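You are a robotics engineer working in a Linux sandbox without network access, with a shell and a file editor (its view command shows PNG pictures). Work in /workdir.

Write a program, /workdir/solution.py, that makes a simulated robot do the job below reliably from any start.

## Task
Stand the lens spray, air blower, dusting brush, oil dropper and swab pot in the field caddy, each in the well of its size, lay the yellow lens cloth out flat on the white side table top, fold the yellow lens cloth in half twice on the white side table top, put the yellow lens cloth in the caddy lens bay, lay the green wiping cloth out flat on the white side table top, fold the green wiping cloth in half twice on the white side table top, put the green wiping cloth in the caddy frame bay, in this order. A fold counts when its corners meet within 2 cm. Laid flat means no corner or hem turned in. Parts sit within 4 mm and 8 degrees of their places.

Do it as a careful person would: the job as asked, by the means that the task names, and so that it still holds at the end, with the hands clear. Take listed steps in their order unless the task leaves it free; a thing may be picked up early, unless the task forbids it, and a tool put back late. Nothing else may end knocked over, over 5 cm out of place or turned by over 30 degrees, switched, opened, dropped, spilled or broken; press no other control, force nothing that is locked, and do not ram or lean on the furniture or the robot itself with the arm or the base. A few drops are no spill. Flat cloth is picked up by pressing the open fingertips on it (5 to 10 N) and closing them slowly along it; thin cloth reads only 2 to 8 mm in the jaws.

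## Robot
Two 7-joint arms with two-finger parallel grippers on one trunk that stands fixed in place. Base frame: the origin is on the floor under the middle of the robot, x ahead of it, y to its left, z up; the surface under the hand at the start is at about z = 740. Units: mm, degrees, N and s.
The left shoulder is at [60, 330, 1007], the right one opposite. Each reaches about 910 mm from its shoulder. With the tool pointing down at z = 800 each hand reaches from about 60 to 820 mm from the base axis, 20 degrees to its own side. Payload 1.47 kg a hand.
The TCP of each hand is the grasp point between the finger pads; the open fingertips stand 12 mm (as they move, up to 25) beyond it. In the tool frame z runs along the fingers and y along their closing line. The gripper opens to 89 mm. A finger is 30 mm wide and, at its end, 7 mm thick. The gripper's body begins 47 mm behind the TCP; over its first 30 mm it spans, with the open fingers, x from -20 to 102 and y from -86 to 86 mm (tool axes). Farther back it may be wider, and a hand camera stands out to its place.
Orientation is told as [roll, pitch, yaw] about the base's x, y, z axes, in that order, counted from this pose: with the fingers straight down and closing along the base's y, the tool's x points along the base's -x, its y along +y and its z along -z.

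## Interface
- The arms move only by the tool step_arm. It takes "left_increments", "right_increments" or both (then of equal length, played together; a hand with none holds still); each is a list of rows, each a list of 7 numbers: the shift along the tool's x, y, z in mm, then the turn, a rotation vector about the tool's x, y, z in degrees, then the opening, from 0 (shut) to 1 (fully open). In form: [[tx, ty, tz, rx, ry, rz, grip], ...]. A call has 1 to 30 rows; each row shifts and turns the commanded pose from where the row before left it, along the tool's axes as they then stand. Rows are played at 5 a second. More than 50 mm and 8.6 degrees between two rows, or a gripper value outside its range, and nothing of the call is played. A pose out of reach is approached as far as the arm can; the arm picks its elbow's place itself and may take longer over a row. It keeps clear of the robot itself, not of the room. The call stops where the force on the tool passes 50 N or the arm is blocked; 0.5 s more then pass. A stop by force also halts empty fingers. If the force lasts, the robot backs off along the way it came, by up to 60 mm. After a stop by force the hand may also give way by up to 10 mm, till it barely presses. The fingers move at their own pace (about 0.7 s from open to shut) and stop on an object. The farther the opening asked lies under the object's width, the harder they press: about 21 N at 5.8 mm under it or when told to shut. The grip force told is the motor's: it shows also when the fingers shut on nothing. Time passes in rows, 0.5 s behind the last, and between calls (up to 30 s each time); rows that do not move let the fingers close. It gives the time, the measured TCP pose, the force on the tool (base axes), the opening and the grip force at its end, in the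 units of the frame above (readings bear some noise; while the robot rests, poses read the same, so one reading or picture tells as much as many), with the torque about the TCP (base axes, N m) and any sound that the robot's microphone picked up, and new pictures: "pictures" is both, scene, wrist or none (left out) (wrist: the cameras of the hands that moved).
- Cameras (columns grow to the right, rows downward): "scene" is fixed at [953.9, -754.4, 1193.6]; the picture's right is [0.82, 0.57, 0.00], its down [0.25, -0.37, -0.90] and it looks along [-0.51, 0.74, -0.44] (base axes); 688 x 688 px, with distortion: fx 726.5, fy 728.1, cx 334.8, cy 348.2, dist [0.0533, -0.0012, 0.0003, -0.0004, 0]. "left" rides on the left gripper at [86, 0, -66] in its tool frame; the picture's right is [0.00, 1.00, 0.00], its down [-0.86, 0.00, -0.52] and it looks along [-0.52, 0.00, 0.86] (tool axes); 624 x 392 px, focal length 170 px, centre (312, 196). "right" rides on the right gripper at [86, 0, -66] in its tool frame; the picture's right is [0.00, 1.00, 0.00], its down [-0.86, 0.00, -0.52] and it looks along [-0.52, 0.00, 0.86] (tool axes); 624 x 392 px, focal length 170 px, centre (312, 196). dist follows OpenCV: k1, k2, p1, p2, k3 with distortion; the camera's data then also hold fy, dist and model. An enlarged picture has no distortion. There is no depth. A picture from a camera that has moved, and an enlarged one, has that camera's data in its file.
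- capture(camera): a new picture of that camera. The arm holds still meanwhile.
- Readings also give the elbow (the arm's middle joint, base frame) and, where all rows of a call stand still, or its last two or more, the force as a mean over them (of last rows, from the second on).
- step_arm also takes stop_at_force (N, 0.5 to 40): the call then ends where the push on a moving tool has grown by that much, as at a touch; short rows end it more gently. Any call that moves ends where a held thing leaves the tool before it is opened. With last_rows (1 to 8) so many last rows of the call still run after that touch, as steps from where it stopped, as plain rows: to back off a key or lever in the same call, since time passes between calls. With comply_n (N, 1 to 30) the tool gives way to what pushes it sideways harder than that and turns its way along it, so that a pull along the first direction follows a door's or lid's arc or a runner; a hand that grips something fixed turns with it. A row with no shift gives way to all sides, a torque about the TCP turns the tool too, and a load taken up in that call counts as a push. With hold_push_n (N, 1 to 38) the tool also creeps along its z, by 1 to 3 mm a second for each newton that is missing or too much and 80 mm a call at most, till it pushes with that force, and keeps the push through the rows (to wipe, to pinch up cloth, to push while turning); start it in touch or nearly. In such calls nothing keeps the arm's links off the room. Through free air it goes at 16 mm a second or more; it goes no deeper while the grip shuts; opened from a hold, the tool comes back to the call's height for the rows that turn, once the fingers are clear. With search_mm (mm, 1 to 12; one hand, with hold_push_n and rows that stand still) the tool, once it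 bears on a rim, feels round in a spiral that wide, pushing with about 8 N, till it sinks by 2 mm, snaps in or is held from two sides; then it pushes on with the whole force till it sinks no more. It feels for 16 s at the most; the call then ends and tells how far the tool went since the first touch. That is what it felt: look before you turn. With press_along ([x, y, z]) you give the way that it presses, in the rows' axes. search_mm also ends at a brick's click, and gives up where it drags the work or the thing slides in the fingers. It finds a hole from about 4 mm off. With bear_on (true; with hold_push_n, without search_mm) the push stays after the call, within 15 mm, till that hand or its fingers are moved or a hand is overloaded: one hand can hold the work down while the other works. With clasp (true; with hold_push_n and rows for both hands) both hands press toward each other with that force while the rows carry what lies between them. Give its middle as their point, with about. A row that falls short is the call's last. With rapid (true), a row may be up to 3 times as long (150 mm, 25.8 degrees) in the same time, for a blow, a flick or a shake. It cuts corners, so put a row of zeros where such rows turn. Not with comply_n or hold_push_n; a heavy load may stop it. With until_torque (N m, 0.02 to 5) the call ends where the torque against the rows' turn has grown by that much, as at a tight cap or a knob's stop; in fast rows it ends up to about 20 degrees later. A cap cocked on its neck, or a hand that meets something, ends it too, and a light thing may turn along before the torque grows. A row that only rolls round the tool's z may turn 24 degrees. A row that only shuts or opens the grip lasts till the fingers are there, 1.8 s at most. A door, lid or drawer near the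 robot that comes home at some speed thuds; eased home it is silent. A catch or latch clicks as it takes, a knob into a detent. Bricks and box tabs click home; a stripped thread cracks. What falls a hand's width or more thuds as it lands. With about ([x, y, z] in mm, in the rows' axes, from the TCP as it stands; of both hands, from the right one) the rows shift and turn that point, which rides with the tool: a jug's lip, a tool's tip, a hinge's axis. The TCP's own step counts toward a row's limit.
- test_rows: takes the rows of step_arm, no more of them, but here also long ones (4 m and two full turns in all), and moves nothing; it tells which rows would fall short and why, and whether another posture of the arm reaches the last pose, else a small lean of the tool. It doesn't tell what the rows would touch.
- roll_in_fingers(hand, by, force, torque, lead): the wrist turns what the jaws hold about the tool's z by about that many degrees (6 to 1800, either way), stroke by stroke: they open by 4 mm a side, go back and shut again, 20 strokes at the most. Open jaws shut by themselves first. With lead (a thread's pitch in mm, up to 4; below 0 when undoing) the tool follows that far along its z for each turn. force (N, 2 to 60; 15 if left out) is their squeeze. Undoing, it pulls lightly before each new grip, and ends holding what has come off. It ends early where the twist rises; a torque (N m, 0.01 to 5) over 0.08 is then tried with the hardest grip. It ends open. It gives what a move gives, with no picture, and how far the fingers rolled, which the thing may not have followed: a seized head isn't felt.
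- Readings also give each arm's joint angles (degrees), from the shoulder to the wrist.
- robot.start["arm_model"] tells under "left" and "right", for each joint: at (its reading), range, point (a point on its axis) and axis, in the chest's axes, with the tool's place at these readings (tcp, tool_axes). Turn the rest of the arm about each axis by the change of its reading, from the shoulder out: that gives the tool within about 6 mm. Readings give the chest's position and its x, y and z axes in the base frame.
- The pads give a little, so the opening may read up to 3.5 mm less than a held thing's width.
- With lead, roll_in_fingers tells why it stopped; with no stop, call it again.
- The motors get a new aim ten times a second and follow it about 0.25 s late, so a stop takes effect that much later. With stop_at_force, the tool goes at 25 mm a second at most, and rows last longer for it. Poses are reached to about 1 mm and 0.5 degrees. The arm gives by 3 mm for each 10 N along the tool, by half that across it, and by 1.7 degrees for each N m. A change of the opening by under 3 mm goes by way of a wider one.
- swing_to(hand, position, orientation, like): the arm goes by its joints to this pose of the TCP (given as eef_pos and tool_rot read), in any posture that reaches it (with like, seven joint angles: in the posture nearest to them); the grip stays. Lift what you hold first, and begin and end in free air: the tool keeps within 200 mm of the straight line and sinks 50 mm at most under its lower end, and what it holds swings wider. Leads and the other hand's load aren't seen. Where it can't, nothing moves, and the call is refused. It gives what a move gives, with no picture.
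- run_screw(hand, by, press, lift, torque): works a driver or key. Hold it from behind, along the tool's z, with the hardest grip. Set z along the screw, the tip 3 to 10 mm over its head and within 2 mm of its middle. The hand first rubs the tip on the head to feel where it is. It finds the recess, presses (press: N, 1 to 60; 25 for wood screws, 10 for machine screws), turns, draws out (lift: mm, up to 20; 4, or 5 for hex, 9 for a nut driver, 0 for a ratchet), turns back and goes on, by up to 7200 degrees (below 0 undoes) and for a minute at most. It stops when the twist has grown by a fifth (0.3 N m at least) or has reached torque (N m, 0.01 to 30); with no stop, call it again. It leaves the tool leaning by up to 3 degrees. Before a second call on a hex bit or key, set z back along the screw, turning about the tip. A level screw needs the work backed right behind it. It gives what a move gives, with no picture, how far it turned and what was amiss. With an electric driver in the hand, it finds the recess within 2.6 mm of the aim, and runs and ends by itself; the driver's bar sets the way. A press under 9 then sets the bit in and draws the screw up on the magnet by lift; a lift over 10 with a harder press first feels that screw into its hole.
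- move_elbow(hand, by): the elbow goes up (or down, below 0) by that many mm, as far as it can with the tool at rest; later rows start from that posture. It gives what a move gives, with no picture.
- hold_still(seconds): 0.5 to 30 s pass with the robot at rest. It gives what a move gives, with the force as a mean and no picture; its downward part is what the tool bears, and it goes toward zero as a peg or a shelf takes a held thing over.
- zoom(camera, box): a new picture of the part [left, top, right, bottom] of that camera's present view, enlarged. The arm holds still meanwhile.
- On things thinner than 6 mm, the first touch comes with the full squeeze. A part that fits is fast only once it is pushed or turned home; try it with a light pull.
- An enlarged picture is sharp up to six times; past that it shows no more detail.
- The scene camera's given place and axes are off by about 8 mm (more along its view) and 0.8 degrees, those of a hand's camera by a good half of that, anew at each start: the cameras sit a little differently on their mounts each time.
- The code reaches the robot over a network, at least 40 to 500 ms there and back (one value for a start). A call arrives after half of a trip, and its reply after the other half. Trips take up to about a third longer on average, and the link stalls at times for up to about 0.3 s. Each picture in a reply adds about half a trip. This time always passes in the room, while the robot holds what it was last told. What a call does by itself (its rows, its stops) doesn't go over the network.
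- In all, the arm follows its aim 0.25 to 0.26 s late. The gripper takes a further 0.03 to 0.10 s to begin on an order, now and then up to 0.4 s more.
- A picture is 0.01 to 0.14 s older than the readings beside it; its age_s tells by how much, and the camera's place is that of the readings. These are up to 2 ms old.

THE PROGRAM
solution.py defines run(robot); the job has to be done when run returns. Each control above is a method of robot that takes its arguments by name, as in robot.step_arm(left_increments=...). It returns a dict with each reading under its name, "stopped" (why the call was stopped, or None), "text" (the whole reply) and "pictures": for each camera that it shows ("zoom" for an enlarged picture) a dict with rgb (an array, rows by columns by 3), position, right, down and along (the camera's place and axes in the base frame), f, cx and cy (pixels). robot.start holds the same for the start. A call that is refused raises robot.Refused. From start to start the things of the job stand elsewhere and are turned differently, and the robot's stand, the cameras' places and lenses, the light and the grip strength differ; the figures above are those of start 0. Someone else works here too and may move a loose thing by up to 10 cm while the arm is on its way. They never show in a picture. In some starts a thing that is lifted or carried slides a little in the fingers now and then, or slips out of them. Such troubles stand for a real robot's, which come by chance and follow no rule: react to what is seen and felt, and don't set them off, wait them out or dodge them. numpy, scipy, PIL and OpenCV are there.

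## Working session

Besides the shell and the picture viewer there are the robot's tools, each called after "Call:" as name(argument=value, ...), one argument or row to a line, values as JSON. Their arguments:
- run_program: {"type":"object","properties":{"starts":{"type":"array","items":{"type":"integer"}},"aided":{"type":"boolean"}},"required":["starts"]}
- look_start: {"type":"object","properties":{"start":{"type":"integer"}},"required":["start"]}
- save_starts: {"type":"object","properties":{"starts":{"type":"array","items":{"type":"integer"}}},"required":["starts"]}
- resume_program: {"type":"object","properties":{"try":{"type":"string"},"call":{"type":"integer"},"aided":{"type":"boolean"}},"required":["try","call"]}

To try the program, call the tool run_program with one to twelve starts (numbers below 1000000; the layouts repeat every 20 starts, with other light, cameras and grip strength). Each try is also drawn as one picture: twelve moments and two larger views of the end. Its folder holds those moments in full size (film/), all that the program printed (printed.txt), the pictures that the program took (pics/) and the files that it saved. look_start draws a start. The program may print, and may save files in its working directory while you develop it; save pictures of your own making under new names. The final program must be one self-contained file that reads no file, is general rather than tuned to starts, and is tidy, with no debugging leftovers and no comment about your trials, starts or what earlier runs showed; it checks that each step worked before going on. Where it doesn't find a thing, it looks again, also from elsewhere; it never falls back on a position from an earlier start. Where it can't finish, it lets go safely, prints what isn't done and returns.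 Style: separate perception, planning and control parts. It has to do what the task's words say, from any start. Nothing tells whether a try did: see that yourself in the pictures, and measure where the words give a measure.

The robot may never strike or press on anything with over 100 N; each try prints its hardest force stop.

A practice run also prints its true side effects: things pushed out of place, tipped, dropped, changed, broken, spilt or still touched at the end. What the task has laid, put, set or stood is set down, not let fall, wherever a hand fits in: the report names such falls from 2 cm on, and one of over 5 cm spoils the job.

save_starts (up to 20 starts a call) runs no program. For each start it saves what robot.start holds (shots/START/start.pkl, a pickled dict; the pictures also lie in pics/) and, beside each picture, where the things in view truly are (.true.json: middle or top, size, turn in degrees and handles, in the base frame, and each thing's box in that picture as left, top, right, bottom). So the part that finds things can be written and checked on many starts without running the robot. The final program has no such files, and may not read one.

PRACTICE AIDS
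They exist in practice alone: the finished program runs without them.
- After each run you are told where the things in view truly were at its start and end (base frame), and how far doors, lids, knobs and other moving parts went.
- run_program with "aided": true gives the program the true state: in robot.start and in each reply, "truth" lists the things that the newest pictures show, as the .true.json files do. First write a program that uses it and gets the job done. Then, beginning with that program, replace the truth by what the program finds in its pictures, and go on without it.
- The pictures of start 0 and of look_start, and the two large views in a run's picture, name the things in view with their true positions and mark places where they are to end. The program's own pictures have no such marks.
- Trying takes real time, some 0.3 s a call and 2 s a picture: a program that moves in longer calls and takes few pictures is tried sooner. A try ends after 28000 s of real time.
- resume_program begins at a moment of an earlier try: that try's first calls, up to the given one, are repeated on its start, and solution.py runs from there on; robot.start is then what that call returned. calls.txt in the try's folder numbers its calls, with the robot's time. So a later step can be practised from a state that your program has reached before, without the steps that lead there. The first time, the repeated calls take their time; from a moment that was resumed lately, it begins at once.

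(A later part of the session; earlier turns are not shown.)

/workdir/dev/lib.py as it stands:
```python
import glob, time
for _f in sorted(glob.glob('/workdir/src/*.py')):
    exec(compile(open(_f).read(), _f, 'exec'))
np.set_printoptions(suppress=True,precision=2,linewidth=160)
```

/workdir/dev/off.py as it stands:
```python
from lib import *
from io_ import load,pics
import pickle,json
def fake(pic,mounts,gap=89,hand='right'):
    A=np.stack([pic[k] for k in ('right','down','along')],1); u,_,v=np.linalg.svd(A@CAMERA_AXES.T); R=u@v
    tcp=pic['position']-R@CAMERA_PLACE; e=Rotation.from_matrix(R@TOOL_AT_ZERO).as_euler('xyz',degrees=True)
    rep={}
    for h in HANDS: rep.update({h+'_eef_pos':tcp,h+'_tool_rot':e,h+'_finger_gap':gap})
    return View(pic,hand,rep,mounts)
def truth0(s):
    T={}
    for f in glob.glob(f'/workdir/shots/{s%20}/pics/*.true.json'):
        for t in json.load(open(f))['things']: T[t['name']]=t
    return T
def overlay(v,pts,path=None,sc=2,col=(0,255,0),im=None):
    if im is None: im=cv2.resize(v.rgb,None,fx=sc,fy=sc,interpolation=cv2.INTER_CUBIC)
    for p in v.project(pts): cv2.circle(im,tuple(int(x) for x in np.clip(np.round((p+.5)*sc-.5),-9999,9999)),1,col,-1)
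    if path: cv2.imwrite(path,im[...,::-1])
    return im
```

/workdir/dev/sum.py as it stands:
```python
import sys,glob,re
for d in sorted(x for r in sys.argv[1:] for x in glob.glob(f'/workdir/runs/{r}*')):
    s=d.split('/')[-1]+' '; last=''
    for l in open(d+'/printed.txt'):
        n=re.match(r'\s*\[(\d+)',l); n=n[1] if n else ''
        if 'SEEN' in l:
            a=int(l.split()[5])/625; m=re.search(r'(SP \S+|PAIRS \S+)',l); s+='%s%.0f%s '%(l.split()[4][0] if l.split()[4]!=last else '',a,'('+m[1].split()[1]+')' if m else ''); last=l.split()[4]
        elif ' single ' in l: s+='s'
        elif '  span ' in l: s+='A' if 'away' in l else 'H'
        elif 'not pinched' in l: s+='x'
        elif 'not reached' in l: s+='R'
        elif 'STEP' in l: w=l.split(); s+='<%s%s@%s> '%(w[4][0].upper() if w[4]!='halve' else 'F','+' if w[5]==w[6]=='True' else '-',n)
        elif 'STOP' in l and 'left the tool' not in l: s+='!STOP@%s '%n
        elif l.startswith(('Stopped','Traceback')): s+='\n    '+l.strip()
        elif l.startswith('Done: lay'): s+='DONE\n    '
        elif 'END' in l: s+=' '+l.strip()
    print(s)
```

```bash
cd /workdir; python3 /tmp/t6.py 8 2>&1 | grep -B3 -A2 " lean left" | cut -c1-150 | head -60; sed -n 1,60p dev/fake.py
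```

```text
1 R [ 386.  -68. 1079.] [  37.  -12.    2.  111.    0.   81. -142.]  L [ 500.  280. 1020.] 333.0
1   lean left -1.1352076696568425 42 40.603657745947885 False
2 R [ 386.  -68. 1079.] [  37.  -12.    2.  111.    0.   81. -142.]  L [ 500.  280. 1020.] 173.0
3 R [ 386.  -68. 1079.] [  37.  -12.    2.  111.    0.   81. -142.]  L [ 500.  280. 1020.] 225.0
from off import *
import lib
lib.truth=lambda *a:0; lib.truth_tilt=lambda *a:0; lib.true_state=lambda *a:''; lib.corners=lambda *a:np.zeros((4,3)); lib.spreads=lambda *a:0; lib.hang_state=lambda *a:0; lib.true_now=lambda *a:0
class Fake:
    class Refused(Exception): pass
    def __init__(s,n):
        s.start=pickle.load(open(f'/workdir/shots/{n}/start.pkl','rb')); s.M={h:ArmModel(s.start,h) for h in HANDS}
        s.q={h:np.array(s.start[h+'_joint angles'],float) for h in HANDS}; s.p={h:read_pose(s.start,h) for h in HANDS}; s.gap={h:89. for h in HANDS}; s.n=0; s.maxy=0; s.warn=[]
    def rep(s,stopped=None):
        s.n+=1; r=dict(stopped=stopped,pictures={},text='')
        for h in HANDS:
            r.update({h+'_eef_pos':s.p[h][0].copy(),h+'_tool_rot':Rotation.from_matrix(s.p[h][1]@TOOL_AT_ZERO).as_euler('xyz',degrees=True),h+'_finger_gap':max(s.gap[h],1.5),h+'_force':[0,0,0],h+'_joint angles':s.q[h].copy(),h+'_elbow':s.M[h].links(s.q[h])[0][3]})
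        return r
    def step_arm(s,left_increments=(),right_increments=(),**k):
        if left_increments and right_increments: assert len(left_increments)==len(right_increments)
        for i in range(max(len(left_increments),len(right_increments))):
            assert i<30
            for h,rows in (('left',left_increments),('right',right_increments)):
                if rows:
                    r=np.array(rows[i]); assert length(r[:3])<=50 and length(r[3:6])<=8.6 and 0<=r[6]<=1
                    p,R=s.p[h]; s.p[h]=(p+R@r[:3],R@Rotation.from_rotvec(r[3:6],degrees=True).as_matrix()); s.gap[h]=r[6]*89
                    for f in (.3,.5,1,1): s.q[h]=s.q[h]+f*s.M[h].step_to(s.q[h],*s.p[h])[0]
                    P,_,t,_=s.M[h].links(s.q[h]); lo,hi=np.transpose(s.M[h].joints['range'])
                    if length(t-s.p[h][0])>3 or (s.q[h]<lo).any() or (s.q[h]>hi).any(): s.warn.append((s.n,h,np.round(s.p[h][0]),np.round(s.q[h])))
                    if h=='right': s.ml=min(getattr(s,'ml',99),s.M[h].lean(s.q[h])); s.j6=min(getattr(s,'j6',99),s.q[h][5])
                    if h=='left': s.maxy=max(s.maxy,P[3,1])
            if k.get('stop_at_force')==2 and length(s.p['left'][0]-s.p['right'][0])>228: return s.rep('force')
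        return s.rep()
    def swing_to(s,hand,position,orientation,like):
        q=np.array(like,float)
        for _ in range(60):
            st,idle=s.M[hand].step_to(q,*s.p[hand]); q=q+.5*st+.3*idle*(idle@(np.array(like)-q))
        for _ in range(5): q=q+s.M[hand].step_to(q,*s.p[hand])[0]
        s.q[hand]=q; return s.rep()
    def move_elbow(s,hand,by):
        M=s.M[hand]; z=M.links(s.q[hand])[0][3,2]+by; c=[M.with_lean(s.q[hand],g) for g in range(15,75,5)]
        s.q[hand]=min(c,key=lambda q:abs(M.links(q)[0][3,2]-z)); return s.rep()
def poly(pts):
    pts=np.array(pts,float); o=pts.min(0)-20; c=np.round(pts-o).astype(np.int32)[:,::-1]; m=np.zeros((500,500),np.uint8); cv2.fillPoly(m,[c],1)
    return Outline(cv2.findContours(m,cv2.RETR_EXTERNAL,cv2.CHAIN_APPROX_NONE)[0][0],np.full(m.shape,100,np.float32),o)
```

Call:
run_program(
  starts=[180,181,183,184,185,186,188,190,192,194,195,197],
  aided=true,
)

```text
start 180: the program ran to its end; ended at 644 s after 290 calls; force stops 0; side effects: none; picture: runs/080_start180/film.png
truly, at the start (base frame, mm): dusting brush middle [456.0, 71.0, 785.0], turned 96.0 degrees; lens spray middle [407.0, -5.0, 790.0], turned -105.0 degrees; oil dropper middle [397.0, 150.0, 772.0], turned -116.0 degrees; air blower middle [592.0, 2.0, 799.0], turned -49.0 degrees; swab pot middle [536.0, 107.0, 780.0], turned -38.0 degrees; yellow lens cloth middle [467.0, 313.0, 755.0], its own corners [[390.0, 346.0, 741.0], [441.0, 320.0, 741.0], [547.0, 216.0, 741.0], [405.0, 313.0, 760.0]], 27% lying open; white side table top top [610.0, 98.0, 740.0], turned -90.0 degrees; caddy lens bay top [444.0, -177.0, 744.0], turned -90.0 degrees; green wiping cloth middle [615.0, 322.0, 757.0], its own corners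 [[648.0, 371.0, 741.0], [671.0, 303.0, 742.0], [655.0, 305.0, 780.0], [521.0, 347.0, 741.0]], 26% lying open; caddy frame bay top [609.0, -177.0, 744.0], turned -90.0 degrees; field caddy middle [588.0, -177.0, 757.0], turned -90.0 degrees; stub aerial middle [545.0, -349.0, 795.0], turned -90.0 degrees; green key cap middle [383.0, -365.0, 775.0], turned -90.0 degrees; stub aerial middle [545.0, -393.0, 795.0], turned -90.0 degrees; round cell middle [433.0, -415.0, 781.0], turned -90.0 degrees; round cell middle [485.0, -415.0, 781.0], turned -90.0 degrees
truly, at the end (base frame, mm): dusting brush middle [714.0, -120.0, 789.0], turned 55.0 degrees; lens spray middle [716.0, -181.0, 793.0], turned -134.0 degrees; oil dropper middle [716.0, -242.0, 776.0], turned -162.0 degrees; air blower middle [778.0, -136.0, 803.0], turned -65.0 degrees; swab pot middle [781.0, -224.0, 784.0], turned -85.0 degrees; yellow lens cloth middle [442.0, -180.0, 751.0], its own corners [[494.0, -120.0, 752.0], [503.0, -135.0, 747.0], [511.0, -134.0, 753.0], [491.0, -113.0, 751.0]], 25% lying open; white side table top top [610.0, 98.0, 740.0], turned -90.0 degrees; caddy lens bay top [444.0, -186.0, 744.0], turned -89.0 degrees; green wiping cloth middle [613.0, -186.0, 752.0], its own corners [[664.0, -129.0, 745.0], [681.0, -124.0, 746.0], [688.0, -152.0, 759.0], [680.0, -159.0, 746.0]], 26% lying open; caddy frame bay top [609.0, -183.0, 744.0], turned -89.0 degrees; green key cap middle [383.0, -365.0, 775.0], turned -90.0 degrees; red key cap middle [383.0, -415.0, 775.0], turned -90.0 degrees; round cell middle [433.0, -415.0, 781.0], turned -90.0 degrees; round cell middle [485.0, -415.0, 781.0], turned -90.0 degrees; menu knob middle [383.0, -467.0, 778.0], turned -90.0 degrees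; stub aerial middle [545.0, -349.0, 795.0], turned -90.0 degrees
truly, parts that move: bench scale tare button slides from 0 (shut) to 2 (open) mm: -0 at the start, -0 to -0 on the way, -0 at the end; servo tester switch turns from -22 (shut) to 22 (open) degrees: -22 at the start, -22 to -22 on the way, -22 at the end

start 181: the program ran to its end; ended at 435 s after 211 calls; force stops 0; side effects: none; picture: runs/080_start181/film.png
truly, at the start (base frame, mm): dusting brush middle [451.0, 97.0, 785.0], turned 59.0 degrees; lens spray middle [601.0, 62.0, 790.0], turned 105.0 degrees; oil dropper middle [577.0, 140.0, 772.0], turned -123.0 degrees; air blower middle [456.0, 20.0, 799.0], turned -97.0 degrees; swab pot middle [531.0, 72.0, 780.0], turned 120.0 degrees; yellow lens cloth middle [517.0, 313.0, 755.0], its own corners [[440.0, 346.0, 741.0], [491.0, 320.0, 741.0], [597.0, 216.0, 741.0], [455.0, 313.0, 760.0]], 27% lying open; white side table top top [660.0, 98.0, 740.0], turned -90.0 degrees; caddy lens bay top [494.0, -177.0, 744.0], turned -90.0 degrees; green wiping cloth middle [665.0, 322.0, 757.0], its own corners [[698.0, 371.0, 741.0], [721.0, 303.0, 742.0], [705.0, 305.0, 780.0], [571.0, 347.0, 741.0]], 26% lying open; caddy frame bay top [659.0, -177.0, 744.0], turned -90.0 degrees; field caddy middle [638.0, -177.0, 757.0], turned -90.0 degrees; green key cap middle [433.0, -365.0, 775.0], turned -90.0 degrees; stub aerial middle [595.0, -349.0, 795.0], turned -90.0 degrees; stub aerial middle [595.0, -393.0, 795.0], turned -90.0 degrees; round cell middle [483.0, -415.0, 781.0], turned -90.0 degrees; red key cap middle [433.0, -415.0, 775.0], turned -90.0 degrees
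truly, at the end (base frame, mm): dusting brush middle [766.0, -118.0, 789.0], turned 6.0 degrees; lens spray middle [765.0, -178.0, 793.0], turned 121.0 degrees; oil dropper middle [766.0, -237.0, 776.0], turned 174.0 degrees; air blower middle [830.0, -134.0, 803.0], turned -124.0 degrees; swab pot middle [829.0, -220.0, 784.0], turned 73.0 degrees; yellow lens cloth middle [587.0, 103.0, 751.0], its own corners [[530.0, 251.0, 741.0], [562.0, 95.0, 740.0], [677.0, -28.0, 741.0], [576.0, 104.0, 744.0]], 38% lying open; white side table top top [660.0, 98.0, 740.0], turned -90.0 degrees; caddy lens bay top [494.0, -177.0, 744.0], turned -90.0 degrees; green wiping cloth middle [665.0, 322.0, 757.0], its own corners [[698.0, 371.0, 741.0], [721.0, 303.0, 742.0], [705.0, 305.0, 780.0], [571.0, 347.0, 741.0]], 26% lying open; caddy frame bay top [659.0, -177.0, 744.0], turned -90.0 degrees; green key cap middle [433.0, -365.0, 775.0], turned -90.0 degrees; red key cap middle [433.0, -415.0, 775.0], turned -90.0 degrees; round cell middle [483.0, -415.0, 781.0], turned -90.0 degrees; menu knob middle [433.0, -467.0, 778.0], turned -90.0 degrees; round cell middle [535.0, -415.0, 781.0], turned -90.0 degrees; cell holder middle [515.0, -415.0, 771.0], turned -90.0 degrees
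truly, parts that move: bench scale tare button slides from 0 (shut) to 2 (open) mm: -0 at the start, -0 to -0 on the way, -0 at the end; servo tester switch turns from -22 (shut) to 22 (open) degrees: -22 at the start, -22 to -22 on the way, -22 at the end

start 183: the program ran to its end; ended at 787 s after 325 calls; force stops 0; side effects: none; picture: runs/080_start183/film.png
truly, at the start (base frame, mm): dusting brush middle [638.0, 56.0, 785.0], turned 119.0 degrees; lens spray middle [643.0, 110.0, 790.0], turned -98.0 degrees; oil dropper middle [620.0, -11.0, 772.0], turned 145.0 degrees; air blower middle [688.0, -29.0, 799.0], turned 94.0 degrees; swab pot middle [533.0, 149.0, 780.0], turned 50.0 degrees; yellow lens cloth middle [517.0, 313.0, 755.0], its own corners [[440.0, 347.0, 741.0], [491.0, 320.0, 741.0], [597.0, 216.0, 741.0], [455.0, 314.0, 760.0]], 27% lying open; white side table top top [660.0, 99.0, 740.0], turned -90.0 degrees; caddy lens bay top [494.0, -177.0, 744.0], turned -90.0 degrees; green wiping cloth middle [664.0, 323.0, 757.0], its own corners [[698.0, 371.0, 741.0], [721.0, 303.0, 742.0], [705.0, 306.0, 780.0], [571.0, 348.0, 741.0]], 26% lying open; caddy frame bay top [659.0, -177.0, 744.0], turned -90.0 degrees; menu knob middle [433.0, -467.0, 778.0], turned -90.0 degrees; red key cap middle [433.0, -415.0, 775.0], turned -90.0 degrees; round cell middle [483.0, -415.0, 781.0], turned -90.0 degrees; stub aerial middle [595.0, -481.0, 795.0], turned -90.0 degrees; round cell middle [535.0, -415.0, 781.0], turned -90.0 degrees; green key cap middle [433.0, -365.0, 775.0], turned -90.0 degrees
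truly, at the end (base frame, mm): dusting brush middle [766.0, -117.0, 789.0], turned 84.0 degrees; lens spray middle [766.0, -178.0, 793.0], turned -167.0 degrees; oil dropper middle [766.0, -237.0, 776.0], turned 123.0 degrees; air blower middle [830.0, -134.0, 803.0], turned 83.0 degrees; swab pot middle [830.0, -219.0, 784.0], turned -1.0 degrees; yellow lens cloth middle [490.0, -172.0, 748.0], its own corners [[553.0, -112.0, 745.0], [534.0, -118.0, 748.0], [560.0, -115.0, 745.0], [556.0, -126.0, 746.0]], 25% lying open; white side table top top [660.0, 99.0, 740.0], turned -90.0 degrees; caddy lens bay top [494.0, -179.0, 744.0], turned -90.0 degrees; green wiping cloth middle [559.0, 70.0, 747.0], its own corners [[574.0, 125.0, 758.0], [474.0, 120.0, 741.0], [515.0, 153.0, 757.0], [652.0, 39.0, 741.0]], 39% lying open; caddy frame bay top [659.0, -178.0, 744.0], turned -90.0 degrees; green key cap middle [433.0, -365.0, 775.0], turned -90.0 degrees; red key cap middle [433.0, -415.0, 775.0], turned -90.0 degrees; round cell middle [483.0, -415.0, 781.0], turned -90.0 degrees; menu knob middle [433.0, -467.0, 778.0], turned -90.0 degrees; round cell middle [535.0, -415.0, 781.0], turned -90.0 degrees; cell holder middle [515.0, -415.0, 771.0], turned -90.0 degrees
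truly, parts that move: bench scale tare button slides from 0 (shut) to 2 (open) mm: -0 at the start, -0 to -0 on the way, -0 at the end; servo tester switch turns from -22 (shut) to 22 (open) degrees: -22 at the start, -22 to -22 on the way, -22 at the end

start 184: the program ran to its end; ended at 536 s after 249 calls; force stops 0; side effects: none; picture: runs/080_start184/film.png
truly, at the start (base frame, mm): dusting brush middle [413.0, 228.0, 785.0], turned 14.0 degrees; lens spray middle [291.0, 83.0, 790.0], turned -128.0 degrees; oil dropper middle [365.0, 228.0, 772.0], turned 165.0 degrees; air blower middle [426.0, 86.0, 799.0], turned -48.0 degrees; swab pot middle [584.0, 158.0, 780.0], turned 41.0 degrees; yellow lens cloth middle [417.0, 413.0, 755.0], its own corners [[340.0, 447.0, 741.0], [391.0, 420.0, 741.0], [497.0, 316.0, 741.0], [355.0, 414.0, 760.0]], 27% lying open; white side table top top [560.0, 198.0, 740.0], turned -90.0 degrees; caddy lens bay top [394.0, -77.0, 744.0], turned -90.0 degrees; green wiping cloth middle [564.0, 423.0, 757.0], its own corners [[598.0, 471.0, 741.0], [621.0, 403.0, 742.0], [605.0, 406.0, 780.0], [471.0, 448.0, 741.0]], 26% lying open; caddy frame bay top [559.0, -77.0, 744.0], turned -90.0 degrees; field caddy middle [538.0, -77.0, 757.0], turned -90.0 degrees; stub aerial middle [495.0, -249.0, 795.0], turned -90.0 degrees; stub aerial middle [495.0, -293.0, 795.0], turned -90.0 degrees; green key cap middle [333.0, -265.0, 775.0], turned -90.0 degrees; round cell middle [435.0, -315.0, 781.0], turned -90.0 degrees; round cell middle [383.0, -315.0, 781.0], turned -90.0 degrees
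truly, at the end (base frame, mm): dusting brush middle [666.0, -17.0, 789.0], turned -2.0 degrees; lens spray middle [667.0, -77.0, 793.0], turned -178.0 degrees; oil dropper middle [667.0, -137.0, 776.0], turned 121.0 degrees; air blower middle [731.0, -34.0, 803.0], turned -83.0 degrees; swab pot middle [730.0, -119.0, 784.0], turned -4.0 degrees; yellow lens cloth middle [457.0, 187.0, 743.0], its own corners [[321.0, 75.0, 745.0], [354.0, 325.0, 744.0], [547.0, 271.0, 741.0], [568.0, 54.0, 741.0]], 91% lying open; white side table top top [560.0, 198.0, 740.0], turned -90.0 degrees; caddy lens bay top [394.0, -77.0, 744.0], turned -90.0 degrees; green wiping cloth middle [564.0, 423.0, 757.0], its own corners [[598.0, 471.0, 741.0], [621.0, 403.0, 742.0], [605.0, 406.0, 780.0], [471.0, 448.0, 741.0]], 26% lying open; caddy frame bay top [559.0, -77.0, 744.0], turned -90.0 degrees; round cell middle [383.0, -315.0, 781.0], turned -90.0 degrees; red key cap middle [333.0, -315.0, 775.0], turned -90.0 degrees; green key cap middle [333.0, -265.0, 775.0], turned -90.0 degrees; round cell middle [435.0, -315.0, 781.0], turned -90.0 degrees; menu knob middle [333.0, -367.0, 778.0], turned -90.0 degrees; cell holder middle [415.0, -315.0, 771.0], turned -90.0 degrees
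truly, parts that move: bench scale tare button slides from 0 (shut) to 2 (open) mm: -0 at the start, -0 to -0 on the way, -0 at the end; servo tester switch turns from -22 (shut) to 22 (open) degrees: -22 at the start, -22 to -22 on the way, -22 at the end

start 185: the program ran to its end; ended at 971 s after 423 calls; force stops 0; side effects: none; picture: runs/080_start185/film.png
truly, at the start (base frame, mm): dusting brush middle [407.0, 149.0, 785.0], turned 146.0 degrees; lens spray middle [452.0, 12.0, 790.0], turned 65.0 degrees; oil dropper middle [306.0, -47.0, 772.0], turned -72.0 degrees; air blower middle [540.0, 40.0, 799.0], turned -49.0 degrees; swab pot middle [361.0, 44.0, 780.0], turned 62.0 degrees; yellow lens cloth middle [417.0, 313.0, 755.0], its own corners [[340.0, 347.0, 741.0], [391.0, 320.0, 741.0], [497.0, 216.0, 741.0], [355.0, 313.0, 760.0]], 27% lying open; white side table top top [560.0, 98.0, 740.0], turned -90.0 degrees; caddy lens bay top [394.0, -177.0, 744.0], turned -90.0 degrees; green wiping cloth middle [565.0, 322.0, 757.0], its own corners [[598.0, 371.0, 741.0], [621.0, 303.0, 742.0], [605.0, 305.0, 780.0], [471.0, 347.0, 741.0]], 26% lying open; caddy frame bay top [559.0, -177.0, 744.0], turned -90.0 degrees; field caddy middle [538.0, -177.0, 757.0], turned -90.0 degrees; stub aerial middle [495.0, -349.0, 795.0], turned -90.0 degrees; stub aerial middle [495.0, -393.0, 795.0], turned -90.0 degrees; green key cap middle [333.0, -365.0, 775.0], turned -90.0 degrees; round cell middle [435.0, -415.0, 781.0], turned -90.0 degrees; bench scale middle [645.0, -385.0, 769.0], turned -90.0 degrees
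truly, at the end (base frame, mm): dusting brush middle [664.0, -120.0, 789.0], turned 92.0 degrees; lens spray middle [665.0, -180.0, 793.0], turned 75.0 degrees; oil dropper middle [665.0, -241.0, 776.0], turned -136.0 degrees; air blower middle [728.0, -137.0, 803.0], turned -69.0 degrees; swab pot middle [729.0, -223.0, 784.0], turned 7.0 degrees; yellow lens cloth middle [397.0, -177.0, 747.0], its own corners [[445.0, -106.0, 747.0], [457.0, -119.0, 745.0], [456.0, -113.0, 746.0], [458.0, -121.0, 747.0]], 27% lying open; white side table top top [560.0, 98.0, 740.0], turned -90.0 degrees; caddy lens bay top [393.0, -185.0, 744.0], turned -89.0 degrees; green wiping cloth middle [561.0, -186.0, 752.0], its own corners [[616.0, -126.0, 748.0], [608.0, -141.0, 745.0], [627.0, -159.0, 745.0], [630.0, -146.0, 754.0]], 25% lying open; caddy frame bay top [558.0, -182.0, 744.0], turned -89.0 degrees; green key cap middle [333.0, -365.0, 775.0], turned -90.0 degrees; round cell middle [383.0, -415.0, 781.0], turned -90.0 degrees; stub aerial middle [495.0, -349.0, 795.0], turned -90.0 degrees; red key cap middle [333.0, -415.0, 775.0], turned -90.0 degrees; round cell middle [435.0, -415.0, 781.0], turned -90.0 degrees; stub aerial middle [495.0, -393.0, 795.0], turned -90.0 degrees
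truly, parts that move: bench scale tare button slides from 0 (shut) to 2 (open) mm: -0 at the start, -0 to -0 on the way, -0 at the end; servo tester switch turns from -22 (shut) to 22 (open) degrees: -22 at the start, -22 to -22 on the way, -22 at the end

start 186: the program ran to its end; ended at 490 s after 242 calls; force stops 0; side effects: none; picture: runs/080_start186/film.png
truly, at the start (base frame, mm): dusting brush middle [458.0, 131.0, 785.0], turned 6.0 degrees; lens spray middle [373.0, 95.0, 790.0], turned -11.0 degrees; oil dropper middle [407.0, 168.0, 772.0], turned 25.0 degrees; air blower middle [540.0, 118.0, 799.0], turned -167.0 degrees; swab pot middle [463.0, 38.0, 780.0], turned 129.0 degrees; yellow lens cloth middle [418.0, 363.0, 755.0], its own corners [[340.0, 397.0, 741.0], [391.0, 370.0, 741.0], [497.0, 266.0, 741.0], [355.0, 363.0, 760.0]], 27% lying open; white side table top top [560.0, 148.0, 740.0], turned -90.0 degrees; caddy lens bay top [394.0, -127.0, 744.0], turned -90.0 degrees; green wiping cloth middle [565.0, 372.0, 757.0], its own corners [[598.0, 421.0, 741.0], [621.0, 353.0, 742.0], [605.0, 355.0, 780.0], [471.0, 397.0, 741.0]], 26% lying open; caddy frame bay top [559.0, -127.0, 744.0], turned -90.0 degrees; field caddy middle [538.0, -127.0, 757.0], turned -90.0 degrees; stub aerial middle [495.0, -299.0, 795.0], turned -90.0 degrees; stub aerial middle [495.0, -343.0, 795.0], turned -90.0 degrees; green key cap middle [333.0, -315.0, 775.0], turned -90.0 degrees; round cell middle [435.0, -365.0, 781.0], turned -90.0 degrees; round cell middle [383.0, -365.0, 781.0], turned -90.0 degrees
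truly, at the end (base frame, mm): dusting brush middle [666.0, -68.0, 789.0], turned -88.0 degrees; lens spray middle [666.0, -126.0, 793.0], turned -51.0 degrees; oil dropper middle [665.0, -187.0, 776.0], turned -17.0 degrees; air blower middle [730.0, -84.0, 803.0], turned -170.0 degrees; swab pot middle [730.0, -169.0, 784.0], turned 80.0 degrees; yellow lens cloth middle [387.0, 106.0, 748.0], its own corners [[333.0, 245.0, 749.0], [458.0, 97.0, 761.0], [435.0, 16.0, 741.0], [422.0, 75.0, 741.0]], 40% lying open; white side table top top [560.0, 148.0, 740.0], turned -90.0 degrees; caddy lens bay top [394.0, -127.0, 744.0], turned -90.0 degrees; green wiping cloth middle [565.0, 372.0, 757.0], its own corners [[598.0, 421.0, 741.0], [621.0, 353.0, 742.0], [605.0, 355.0, 780.0], [471.0, 397.0, 741.0]], 26% lying open; caddy frame bay top [559.0, -127.0, 744.0], turned -90.0 degrees; green key cap middle [333.0, -315.0, 775.0], turned -90.0 degrees; round cell middle [383.0, -365.0, 781.0], turned -90.0 degrees; red key cap middle [333.0, -365.0, 775.0], turned -90.0 degrees; round cell middle [435.0, -365.0, 781.0], turned -90.0 degrees; stub aerial middle [495.0, -299.0, 795.0], turned -90.0 degrees; stub aerial middle [495.0, -343.0, 795.0], turned -90.0 degrees
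truly, parts that move: bench scale tare button slides from 0 (shut) to 2 (open) mm: -0 at the start, -0 to -0 on the way, -0 at the end; servo tester switch turns from -22 (shut) to 22 (open) degrees: -22 at the start, -22 to -22 on the way, -22 at the end

start 188: the program ran to its end; ended at 1189 s after 504 calls; force stops 0; side effects: none; picture: runs/080_start188/film.png
truly, at the start (base frame, mm): dusting brush middle [279.0, -22.0, 785.0], turned -9.0 degrees; lens spray middle [399.0, 25.0, 790.0], turned -123.0 degrees; oil dropper middle [564.0, 3.0, 772.0], turned 16.0 degrees; air blower middle [466.0, -20.0, 799.0], turned 77.0 degrees; swab pot middle [322.0, 143.0, 780.0], turned 116.0 degrees; yellow lens cloth middle [367.0, 313.0, 755.0], its own corners [[290.0, 347.0, 741.0], [341.0, 320.0, 741.0], [447.0, 216.0, 741.0], [305.0, 313.0, 760.0]], 27% lying open; white side table top top [510.0, 98.0, 740.0], turned -90.0 degrees; caddy lens bay top [344.0, -177.0, 744.0], turned -90.0 degrees; green wiping cloth middle [515.0, 322.0, 757.0], its own corners [[548.0, 371.0, 741.0], [571.0, 303.0, 742.0], [555.0, 305.0, 780.0], [421.0, 347.0, 741.0]], 26% lying open; caddy frame bay top [509.0, -177.0, 744.0], turned -90.0 degrees; field caddy middle [488.0, -177.0, 757.0], turned -90.0 degrees; stub aerial middle [445.0, -349.0, 795.0], turned -90.0 degrees; stub aerial middle [445.0, -393.0, 795.0], turned -90.0 degrees; green key cap middle [283.0, -365.0, 775.0], turned -90.0 degrees; round cell middle [385.0, -415.0, 781.0], turned -90.0 degrees; bench scale middle [595.0, -385.0, 769.0], turned -90.0 degrees
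truly, at the end (base frame, mm): dusting brush middle [614.0, -126.0, 789.0], turned -33.0 degrees; lens spray middle [615.0, -187.0, 793.0], turned -153.0 degrees; oil dropper middle [616.0, -247.0, 776.0], turned -7.0 degrees; air blower middle [680.0, -143.0, 803.0], turned 57.0 degrees; swab pot middle [679.0, -228.0, 784.0], turned 50.0 degrees; yellow lens cloth middle [346.0, -176.0, 748.0], its own corners [[416.0, -127.0, 751.0], [408.0, -120.0, 745.0], [395.0, -108.0, 745.0], [393.0, -111.0, 745.0]], 27% lying open; white side table top top [510.0, 98.0, 740.0], turned -90.0 degrees; caddy lens bay top [344.0, -187.0, 744.0], turned -90.0 degrees; green wiping cloth middle [511.0, -181.0, 752.0], its own corners [[561.0, -116.0, 756.0], [552.0, -114.0, 745.0], [580.0, -153.0, 747.0], [589.0, -147.0, 755.0]], 27% lying open; caddy frame bay top [509.0, -186.0, 744.0], turned -90.0 degrees; stub aerial middle [445.0, -349.0, 795.0], turned -90.0 degrees; stub aerial middle [445.0, -393.0, 795.0], turned -90.0 degrees; green key cap middle [283.0, -365.0, 775.0], turned -90.0 degrees; round cell middle [385.0, -415.0, 781.0], turned -90.0 degrees; round cell middle [333.0, -415.0, 781.0], turned -90.0 degrees; stub aerial middle [445.0, -437.0, 795.0], turned -90.0 degrees
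truly, parts that move: bench scale tare button slides from 0 (shut) to 2 (open) mm: -0 at the start, -0 to -0 on the way, -0 at the end; servo tester switch turns from -22 (shut) to 22 (open) degrees: -22 at the start, -22 to -22 on the way, -22 at the end

start 190: the program ran to its end; ended at 1268 s after 555 calls; force stops 0; side effects: none; picture: runs/080_start190/film.png
truly, at the start (base frame, mm): dusting brush middle [457.0, 147.0, 785.0], turned 90.0 degrees; lens spray middle [321.0, 61.0, 790.0], turned 78.0 degrees; oil dropper middle [476.0, 104.0, 772.0], turned 117.0 degrees; air blower middle [485.0, 39.0, 799.0], turned 68.0 degrees; swab pot middle [537.0, 178.0, 780.0], turned -178.0 degrees; yellow lens cloth middle [368.0, 363.0, 755.0], its own corners [[290.0, 397.0, 741.0], [341.0, 370.0, 741.0], [447.0, 266.0, 741.0], [305.0, 363.0, 760.0]], 27% lying open; white side table top top [510.0, 148.0, 740.0], turned -90.0 degrees; caddy lens bay top [344.0, -127.0, 744.0], turned -90.0 degrees; green wiping cloth middle [515.0, 372.0, 757.0], its own corners [[548.0, 421.0, 741.0], [571.0, 353.0, 742.0], [555.0, 355.0, 780.0], [421.0, 397.0, 741.0]], 26% lying open; caddy frame bay top [509.0, -127.0, 744.0], turned -90.0 degrees; field caddy middle [488.0, -127.0, 757.0], turned -90.0 degrees; stub aerial middle [445.0, -299.0, 795.0], turned -90.0 degrees; stub aerial middle [445.0, -343.0, 795.0], turned -90.0 degrees; bench scale middle [595.0, -335.0, 769.0], turned -90.0 degrees; green key cap middle [283.0, -315.0, 775.0], turned -90.0 degrees; round cell middle [385.0, -365.0, 781.0], turned -90.0 degrees
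truly, at the end (base frame, mm): dusting brush middle [615.0, -77.0, 789.0], turned 106.0 degrees; lens spray middle [617.0, -136.0, 793.0], turned 38.0 degrees; oil dropper middle [617.0, -195.0, 776.0], turned 86.0 degrees; air blower middle [679.0, -92.0, 803.0], turned 44.0 degrees; swab pot middle [680.0, -179.0, 784.0], turned 130.0 degrees; yellow lens cloth middle [347.0, -128.0, 747.0], its own corners [[413.0, -73.0, 751.0], [404.0, -67.0, 745.0], [402.0, -67.0, 747.0], [403.0, -66.0, 745.0]], 26% lying open; white side table top top [510.0, 148.0, 740.0], turned -90.0 degrees; caddy lens bay top [344.0, -138.0, 744.0], turned -90.0 degrees; green wiping cloth middle [506.0, -135.0, 750.0], its own corners [[566.0, -81.0, 745.0], [561.0, -86.0, 748.0], [571.0, -90.0, 746.0], [568.0, -82.0, 745.0]], 26% lying open; caddy frame bay top [509.0, -137.0, 744.0], turned -90.0 degrees; stub aerial middle [445.0, -299.0, 795.0], turned -90.0 degrees; stub aerial middle [445.0, -343.0, 795.0], turned -90.0 degrees; round cell middle [385.0, -365.0, 781.0], turned -90.0 degrees; round cell middle [333.0, -365.0, 781.0], turned -90.0 degrees; green key cap middle [283.0, -315.0, 775.0], turned -90.0 degrees; stub aerial middle [445.0, -387.0, 795.0], turned -90.0 degrees
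truly, parts that move: bench scale tare button slides from 0 (shut) to 2 (open) mm: -0 at the start, -0 to -0 on the way, -0 at the end; servo tester switch turns from -22 (shut) to 22 (open) degrees: -22 at the start, -22 to -22 on the way, -22 at the end

start 192: the program ran to its end; ended at 1200 s after 526 calls; force stops 0; side effects: none; picture: runs/080_start192/film.png
truly, at the start (base frame, mm): dusting brush middle [408.0, 126.0, 785.0], turned 91.0 degrees; lens spray middle [570.0, 47.0, 790.0], turned 129.0 degrees; oil dropper middle [364.0, 80.0, 772.0], turned 70.0 degrees; air blower middle [384.0, -5.0, 799.0], turned -133.0 degrees; swab pot middle [551.0, 190.0, 780.0], turned 13.0 degrees; yellow lens cloth middle [417.0, 313.0, 755.0], its own corners [[340.0, 347.0, 741.0], [391.0, 320.0, 741.0], [497.0, 216.0, 741.0], [355.0, 313.0, 760.0]], 27% lying open; white side table top top [560.0, 98.0, 740.0], turned -90.0 degrees; caddy lens bay top [394.0, -177.0, 744.0], turned -90.0 degrees; green wiping cloth middle [565.0, 322.0, 757.0], its own corners [[598.0, 371.0, 741.0], [621.0, 303.0, 742.0], [605.0, 305.0, 780.0], [471.0, 347.0, 741.0]], 26% lying open; caddy frame bay top [559.0, -177.0, 744.0], turned -90.0 degrees; field caddy middle [538.0, -177.0, 757.0], turned -90.0 degrees; stub aerial middle [495.0, -349.0, 795.0], turned -90.0 degrees; stub aerial middle [495.0, -393.0, 795.0], turned -90.0 degrees; green key cap middle [333.0, -365.0, 775.0], turned -90.0 degrees; round cell middle [435.0, -415.0, 781.0], turned -90.0 degrees
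truly, at the end (base frame, mm): dusting brush middle [665.0, -124.0, 789.0], turned 36.0 degrees; lens spray middle [666.0, -184.0, 793.0], turned 108.0 degrees; oil dropper middle [667.0, -244.0, 776.0], turned 26.0 degrees; air blower middle [729.0, -138.0, 803.0], turned -160.0 degrees; swab pot middle [731.0, -225.0, 784.0], turned -39.0 degrees; yellow lens cloth middle [402.0, -181.0, 748.0], its own corners [[470.0, -119.0, 747.0], [468.0, -118.0, 745.0], [450.0, -121.0, 752.0], [452.0, -122.0, 749.0]], 27% lying open; white side table top top [560.0, 98.0, 740.0], turned -90.0 degrees; caddy lens bay top [394.0, -188.0, 744.0], turned -89.0 degrees; green wiping cloth middle [438.0, 10.0, 746.0], its own corners [[460.0, 94.0, 741.0], [496.0, 68.0, 754.0], [499.0, 71.0, 741.0], [494.0, 68.0, 742.0]], 27% lying open; caddy frame bay top [559.0, -185.0, 744.0], turned -89.0 degrees; green key cap middle [333.0, -365.0, 775.0], turned -90.0 degrees; round cell middle [383.0, -415.0, 781.0], turned -90.0 degrees; stub aerial middle [495.0, -349.0, 795.0], turned -90.0 degrees; red key cap middle [333.0, -415.0, 775.0], turned -90.0 degrees; round cell middle [435.0, -415.0, 781.0], turned -90.0 degrees; stub aerial middle [495.0, -393.0, 795.0], turned -90.0 degrees
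truly, parts that move: bench scale tare button slides from 0 (shut) to 2 (open) mm: -0 at the start, -0 to -0 on the way, -0 at the end; servo tester switch turns from -22 (shut) to 22 (open) degrees: -22 at the start, -22 to -22 on the way, -22 at the end

start 194: the program ran to its end; ended at 546 s after 228 calls; force stops 0; side effects: none; picture: runs/080_start194/film.png
truly, at the start (base frame, mm): dusting brush middle [412.0, 277.0, 785.0], turned -132.0 degrees; lens spray middle [607.0, 50.0, 790.0], turned -17.0 degrees; oil dropper middle [474.0, 16.0, 772.0], turned -139.0 degrees; air blower middle [550.0, 159.0, 799.0], turned -164.0 degrees; swab pot middle [492.0, 81.0, 780.0], turned 159.0 degrees; yellow lens cloth middle [467.0, 363.0, 755.0], its own corners [[390.0, 397.0, 741.0], [441.0, 370.0, 741.0], [547.0, 266.0, 741.0], [405.0, 364.0, 760.0]], 27% lying open; white side table top top [610.0, 148.0, 740.0], turned -90.0 degrees; caddy lens bay top [444.0, -127.0, 744.0], turned -90.0 degrees; green wiping cloth middle [614.0, 373.0, 757.0], its own corners [[648.0, 421.0, 741.0], [671.0, 353.0, 742.0], [655.0, 356.0, 780.0], [521.0, 398.0, 741.0]], 26% lying open; caddy frame bay top [609.0, -127.0, 744.0], turned -90.0 degrees; field caddy middle [588.0, -127.0, 757.0], turned -90.0 degrees; stub aerial middle [545.0, -299.0, 795.0], turned -90.0 degrees; stub aerial middle [545.0, -343.0, 795.0], turned -90.0 degrees; green key cap middle [383.0, -315.0, 775.0], turned -90.0 degrees; round cell middle [485.0, -365.0, 781.0], turned -90.0 degrees; bench scale middle [695.0, -335.0, 769.0], turned -90.0 degrees
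truly, at the end (base frame, mm): dusting brush middle [716.0, -68.0, 789.0], turned 177.0 degrees; lens spray middle [716.0, -128.0, 793.0], turned -39.0 degrees; oil dropper middle [715.0, -186.0, 776.0], turned 178.0 degrees; air blower middle [779.0, -84.0, 803.0], turned 165.0 degrees; swab pot middle [780.0, -169.0, 784.0], turned 108.0 degrees; yellow lens cloth middle [452.0, 97.0, 754.0], its own corners [[434.0, 120.0, 741.0], [388.0, 41.0, 757.0], [352.0, 121.0, 741.0], [526.0, 138.0, 742.0]], 35% lying open; white side table top top [610.0, 148.0, 740.0], turned -90.0 degrees; caddy lens bay top [444.0, -127.0, 744.0], turned -90.0 degrees; green wiping cloth middle [614.0, 373.0, 757.0], its own corners [[648.0, 421.0, 741.0], [671.0, 353.0, 742.0], [655.0, 356.0, 780.0], [521.0, 398.0, 741.0]], 26% lying open; caddy frame bay top [609.0, -127.0, 744.0], turned -90.0 degrees; green key cap middle [383.0, -315.0, 775.0], turned -90.0 degrees; red key cap middle [383.0, -365.0, 775.0], turned -90.0 degrees; round cell middle [433.0, -365.0, 781.0], turned -90.0 degrees; menu knob middle [383.0, -417.0, 778.0], turned -90.0 degrees; round cell middle [485.0, -365.0, 781.0], turned -90.0 degrees; cell holder middle [465.0, -365.0, 771.0], turned -90.0 degrees
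truly, parts that move: servo tester switch turns from -22 (shut) to 22 (open) degrees: -22 at the start, -22 to -22 on the way, -22 at the end

start 195: the program ran to its end; ended at 1244 s after 551 calls; force stops 0; side effects: none; picture: runs/080_start195/film.png
truly, at the start (base frame, mm): dusting brush middle [611.0, 57.0, 785.0], turned -136.0 degrees; lens spray middle [406.0, 125.0, 790.0], turned 36.0 degrees; oil dropper middle [377.0, 57.0, 772.0], turned 60.0 degrees; air blower middle [231.0, 172.0, 799.0], turned 30.0 degrees; swab pot middle [484.0, 82.0, 780.0], turned 10.0 degrees; yellow lens cloth middle [367.0, 363.0, 755.0], its own corners [[290.0, 397.0, 741.0], [341.0, 370.0, 741.0], [447.0, 266.0, 741.0], [305.0, 364.0, 760.0]], 27% lying open; white side table top top [510.0, 148.0, 740.0], turned -90.0 degrees; caddy lens bay top [344.0, -127.0, 744.0], turned -90.0 degrees; green wiping cloth middle [514.0, 373.0, 757.0], its own corners [[548.0, 421.0, 741.0], [571.0, 353.0, 742.0], [555.0, 356.0, 780.0], [421.0, 398.0, 741.0]], 26% lying open; caddy frame bay top [509.0, -127.0, 744.0], turned -90.0 degrees; field caddy middle [488.0, -127.0, 757.0], turned -90.0 degrees; stub aerial middle [445.0, -299.0, 795.0], turned -90.0 degrees; stub aerial middle [445.0, -343.0, 795.0], turned -90.0 degrees; bench scale middle [595.0, -335.0, 769.0], turned -90.0 degrees
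truly, at the end (base frame, mm): dusting brush middle [615.0, -74.0, 789.0], turned -139.0 degrees; lens spray middle [616.0, -133.0, 793.0], turned 9.0 degrees; oil dropper middle [617.0, -194.0, 776.0], turned 25.0 degrees; air blower middle [681.0, -90.0, 803.0], turned -23.0 degrees; swab pot middle [681.0, -175.0, 784.0], turned -40.0 degrees; yellow lens cloth middle [348.0, -126.0, 749.0], its own corners [[395.0, -54.0, 748.0], [415.0, -70.0, 749.0], [422.0, -78.0, 750.0], [388.0, -64.0, 745.0]], 27% lying open; white side table top top [510.0, 148.0, 740.0], turned -90.0 degrees; caddy lens bay top [344.0, -136.0, 744.0], turned -89.0 degrees; green wiping cloth middle [501.0, -133.0, 752.0], its own corners [[548.0, -72.0, 750.0], [571.0, -105.0, 758.0], [565.0, -69.0, 756.0], [539.0, -94.0, 752.0]], 25% lying open; caddy frame bay top [509.0, -134.0, 744.0], turned -89.0 degrees; stub aerial middle [445.0, -299.0, 795.0], turned -90.0 degrees; stub aerial middle [445.0, -343.0, 795.0], turned -90.0 degrees; round cell middle [385.0, -365.0, 781.0], turned -90.0 degrees; round cell middle [333.0, -365.0, 781.0], turned -90.0 degrees; green key cap middle [283.0, -315.0, 775.0], turned -90.0 degrees; stub aerial middle [445.0, -387.0, 795.0], turned -90.0 degrees
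truly, parts that move: bench scale tare button slides from 0 (shut) to 2 (open) mm: -0 at the start, -0 to -0 on the way, -0 at the end; servo tester switch turns from -22 (shut) to 22 (open) degrees: -22 at the start, -22 to -22 on the way, -22 at the end

start 197: the program ran to its end; ended at 683 s after 313 calls; force stops 0; side effects: none; picture: runs/080_start197/film.png
truly, at the start (base frame, mm): dusting brush middle [391.0, -10.0, 785.0], turned -131.0 degrees; lens spray middle [332.0, 68.0, 790.0], turned 63.0 degrees; oil dropper middle [339.0, 236.0, 772.0], turned 26.0 degrees; air blower middle [472.0, 95.0, 799.0], turned 36.0 degrees; swab pot middle [595.0, 44.0, 780.0], turned -32.0 degrees; yellow lens cloth middle [417.0, 313.0, 755.0], its own corners [[340.0, 347.0, 741.0], [391.0, 320.0, 741.0], [497.0, 216.0, 741.0], [355.0, 313.0, 760.0]], 27% lying open; white side table top top [560.0, 98.0, 740.0], turned -90.0 degrees; caddy lens bay top [394.0, -177.0, 744.0], turned -90.0 degrees; green wiping cloth middle [565.0, 322.0, 757.0], its own corners [[598.0, 371.0, 741.0], [621.0, 303.0, 742.0], [605.0, 305.0, 780.0], [471.0, 347.0, 741.0]], 26% lying open; caddy frame bay top [559.0, -177.0, 744.0], turned -90.0 degrees; field caddy middle [538.0, -177.0, 757.0], turned -90.0 degrees; stub aerial middle [495.0, -349.0, 795.0], turned -90.0 degrees; stub aerial middle [495.0, -393.0, 795.0], turned -90.0 degrees; green key cap middle [333.0, -365.0, 775.0], turned -90.0 degrees
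truly, at the end (base frame, mm): dusting brush middle [669.0, -146.0, 789.0], turned 180.0 degrees; lens spray middle [667.0, -204.0, 793.0], turned 9.0 degrees; oil dropper middle [664.0, -265.0, 776.0], turned -32.0 degrees; air blower middle [732.0, -164.0, 803.0], turned -135.0 degrees; swab pot middle [728.0, -251.0, 784.0], turned -53.0 degrees; yellow lens cloth middle [487.0, 71.0, 744.0], its own corners [[576.0, -6.0, 744.0], [565.0, 151.0, 749.0], [356.0, 192.0, 741.0], [377.0, -53.0, 751.0]], 86% lying open; white side table top top [560.0, 98.0, 740.0], turned -90.0 degrees; caddy lens bay top [394.0, -193.0, 744.0], turned -92.0 degrees; green wiping cloth middle [564.0, 322.0, 757.0], its own corners [[598.0, 371.0, 741.0], [621.0, 303.0, 742.0], [605.0, 305.0, 780.0], [471.0, 347.0, 741.0]], 26% lying open; caddy frame bay top [559.0, -200.0, 744.0], turned -92.0 degrees; green key cap middle [333.0, -365.0, 775.0], turned -90.0 degrees; round cell middle [383.0, -415.0, 781.0], turned -90.0 degrees; stub aerial middle [495.0, -349.0, 795.0], turned -90.0 degrees; red key cap middle [333.0, -415.0, 775.0], turned -90.0 degrees; round cell middle [435.0, -415.0, 781.0], turned -90.0 degrees; stub aerial middle [495.0, -393.0, 795.0], turned -90.0 degrees
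truly, parts that move: bench scale tare button slides from 0 (shut) to 2 (open) mm: -0 at the start, -0 to -0 on the way, -0 at the end; servo tester switch turns from -22 (shut) to 22 (open) degrees: -22 at the start, -22 to -22 on the way, -22 at the end
```

```bash
cd /workdir; python3 dev/sum.py 080
```

```text
080_start180 y26 s42 H72 A94 A98 50(25) <F+@147> 26(35/35) <Q+@161> 27(26/26) <E+@173> 27(29/29) <P+@188> DONE
    g26 s56 H77 A100 52(12) <F+@248> 26(23/24) <Q+@262> 26(12/12) <E+@275> 30(35/36) <P+@288> DONE
     [290 t644 r1742] END
080_start181 y26 s43 H47 H45 s39 s37 s38 s41 A39 s38 
    Stopped: the yellow lens cloth could not be laid flat [211 t435 r1114] END
080_start183 y26 s43 H47 A94 A95 49(10) <F+@150> 25(22/22) <Q+@164> 25(24/24) <E+@176> 26(26/26) <P+@190> DONE
    g26 s55 H70 A88 A94 H98 A96 A42 H46 s40 
    Stopped: the green wiping cloth could not be laid flat [325 t787 r1902] END
080_start184 y26 s45 H43 s45 A59 H88 A91 A86 A95 A94 
    Stopped: the yellow lens cloth could not be laid flat [249 t536 r1248] END
080_start185 y27 s38 H96 50(31) <F+@121> 27(49/50) <Q+@135> 26(41/41) <E+@147> 28(21/21) <P+@164> DONE
    g27 s62 A96 51(11) <F+@220> 27(17/17) <Q+@234> 27(19/19) <E+@246> 30(40/40) <P-@261> s29(79/79) s48(40) H46(35) H45(30) s39 H63 A99 51(21) <F+@382> 26(34/34) <Q+@396> 26(32/32) <E+@408> 27(35/35) <P+@421> DONE
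     [423 t971 r2381] END
080_start186 y26 s41 H48 H48 x47 s37 s36 s34 s26 H39 
    Stopped: the yellow lens cloth could not be laid flat [242 t490 r1346] END
080_start188 y26 s39 s39 s39 H76 A98 51(6) <F+@190> 26(20/20) <Q+@204> 26(17/17) <E+@216> 28(30/30) <P+@233> DONE
    g26 s55 A77 H99 49(5) <F+@305> 26(16/16) <Q+@320> 26(16/16) <E+@332> 27(33/38) <P-@346> s36(57) s83 A96 A86 A98 51(11) <F+@462> 28(46/46) <Q+@476> 28(42/42) <E+@488> 31(50/51) <P-@502> 
    Stopped: the green wiping cloth did not keep its folds [504 t1189 r2598] END
080_start190 y26 s43 H33 A57 H79 A80 A78 A96 A99 50(6) <F+@272> 26(20/20) <Q+@287> 26(16/16) <E+@299> 27(13/14) <P+@316> DONE
    g26 s57 H72 A95 51(5) <F+@399> 26(22/22) <Q+@414> 26(16/16) <E+@426> 32(28) <P-@440> s47 H95 A97 51(9) <F+@513> 26(18/18) <Q+@527> 26(17/18) <E+@539> 28(11/11) <P+@554> DONE
     [555 t1268 r2698] END
080_start192 y27 s43 H45 A96 51(9) <F+@139> 27(33/33) <Q+@153> 26(22/22) <E+@165> 29(36/44) <P-@182> sR29(36/44) s45 H91 A99 51(7) <F+@256> 25(45/45) <Q+@270> 25(27/27) <E+@282> 28(20/21) <P+@301> DONE
    g27 s68 A101 52(6) <F+@355> 26(17/18) <Q+@369> 26(6/7) <E+@381> 29(51/52) <P-@395> s30 s41 A48 A50 A98 52(12) <F+@509> 28(45/46) <Q-@523> 
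    Stopped: the green wiping cloth did not keep its folds [526 t1200 r2653] END
080_start194 y26 s43 A56 H95 A94 A95 A96 A94 A90 A38 
    Stopped: the yellow lens cloth could not be laid flat [228 t546 r1284] END
080_start195 y26 s44 H49 A98 51(11) <F+@233> 26(28/28) <Q+@247> 26(28/28) <E+@259> 29(36/36) <P+@276> DONE
    g26 s58 H70 A54 A72 H96 50(9) <F+@394> 26(44/44) <Q+@409> 26(47/47) <E+@421> 29(74/74) <P-@435> s50 H93 A99 52(28) <F+@507> 26(51/51) <Q+@521> 26(39/40) <E+@533> 27(40/41) <P+@549> DONE
     [551 t1244 r2560] END
080_start197 y26 s36 A31 s45 H47 H47 s33 s38 H56 A89 
    Stopped: the yellow lens cloth could not be laid flat [313 t683 r1696] END
```

```bash
cd /workdir; cat /tmp/v4.py; python3 /tmp/v4.py 080; grep -h " > \|STOP\|lean \|again" runs/080*/printed.txt | sed 's/\[[0-9]* t[0-9]* r[0-9]*\]//; s/\[[0-9]*\]//' | cut -c1-110 | sort | uniq -c | sort -rn | head -40
```

```text
import sys; sys.path.insert(0,'/workdir/dev')
from ortho import *
imgs=[]
for r in sys.argv[1:]:
  for d in sorted(glob.glob(f'/workdir/runs/{r}*')):
    S=seen_list(os.path.basename(d)); N=[int(l[1:].split()[0]) for l in open(d+'/printed.txt') if 'STEP put' in l]
    for i,e in enumerate(S):
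        if e['n'] in N: imgs+=[ortho(x,h,130/h) for x,h in zip(S[i-4:i+1],(150,140,95,95,105))]
imgs=[cv2.resize(x,(260,260)) for x in imgs]
tile(imgs[:35],5); tile(imgs[35:],5,'/workdir/viz/s1.png') if imgs[35:] else 0
     74    > taken
      6    > left hand out of reach, approached as far as the arm can: row 1 (row 1: the arm would meet the other arm;
      2    again left 2.80
      2    again left 2.00
      2    STOP: stopped in row 5 (left hand): the held thing left the tool; the commanded pose is now the measured on
      2    STOP: stopped in row 4 (left hand): the held thing left the tool; the commanded pose is now the measured on
      2    STOP: stopped in row 3 (left hand): the held thing left the tool; the commanded pose is now the measured on
      1    lean left 8.79 39.00 38.86 False
      1    lean left 8.30 39.00 37.51 False
      1    lean left 3.68 39.00 38.06 False
      1    lean left -0.05 39.00 38.56 False
      1    again right 8.50
      1    again right 2.20
      1    again right 0.00
      1    again left 6.60
      1    again left 3.20
      1    again left 3.10
      1    again left 2.50
      1    again left 10.30
      1    again left 1.90
      1    STOP: stopped in row 9 (right hand): the held thing left the tool; the commanded pose is now the measured o
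      1    STOP: stopped in row 4 (right hand): the held thing left the tool; the commanded pose is now the measured o
      1    STOP: stopped in row 2 (right hand): the held thing left the tool; the commanded pose is now the measured o
      1    STOP: stopped in row 11 (right hand): the held thing left the tool; the commanded pose is now the measured 
      1    > left hand out of reach, approached as far as the arm can: row 16 (row 16: the arm would meet the other arTraceback (most recent call last):
  File "/tmp/v4.py", line 10, in <module>
    tile(imgs[:35],5); tile(imgs[35:],5,'/workdir/viz/s1.png') if imgs[35:] else 0
    ~~~~^^^^^^^^^^^^^
  File "/workdir/dev/ortho.py", line 29, in tile
    imgs=list(imgs)+[np.zeros_like(imgs[0])]*(-len(imgs)%cols); cv2.imwrite(path,np.vstack([np.hstack(imgs[i:i+cols]) for i in range(0,len(imgs),cols)]))
                                   ~~~~^^^
IndexError: list index out of range
```

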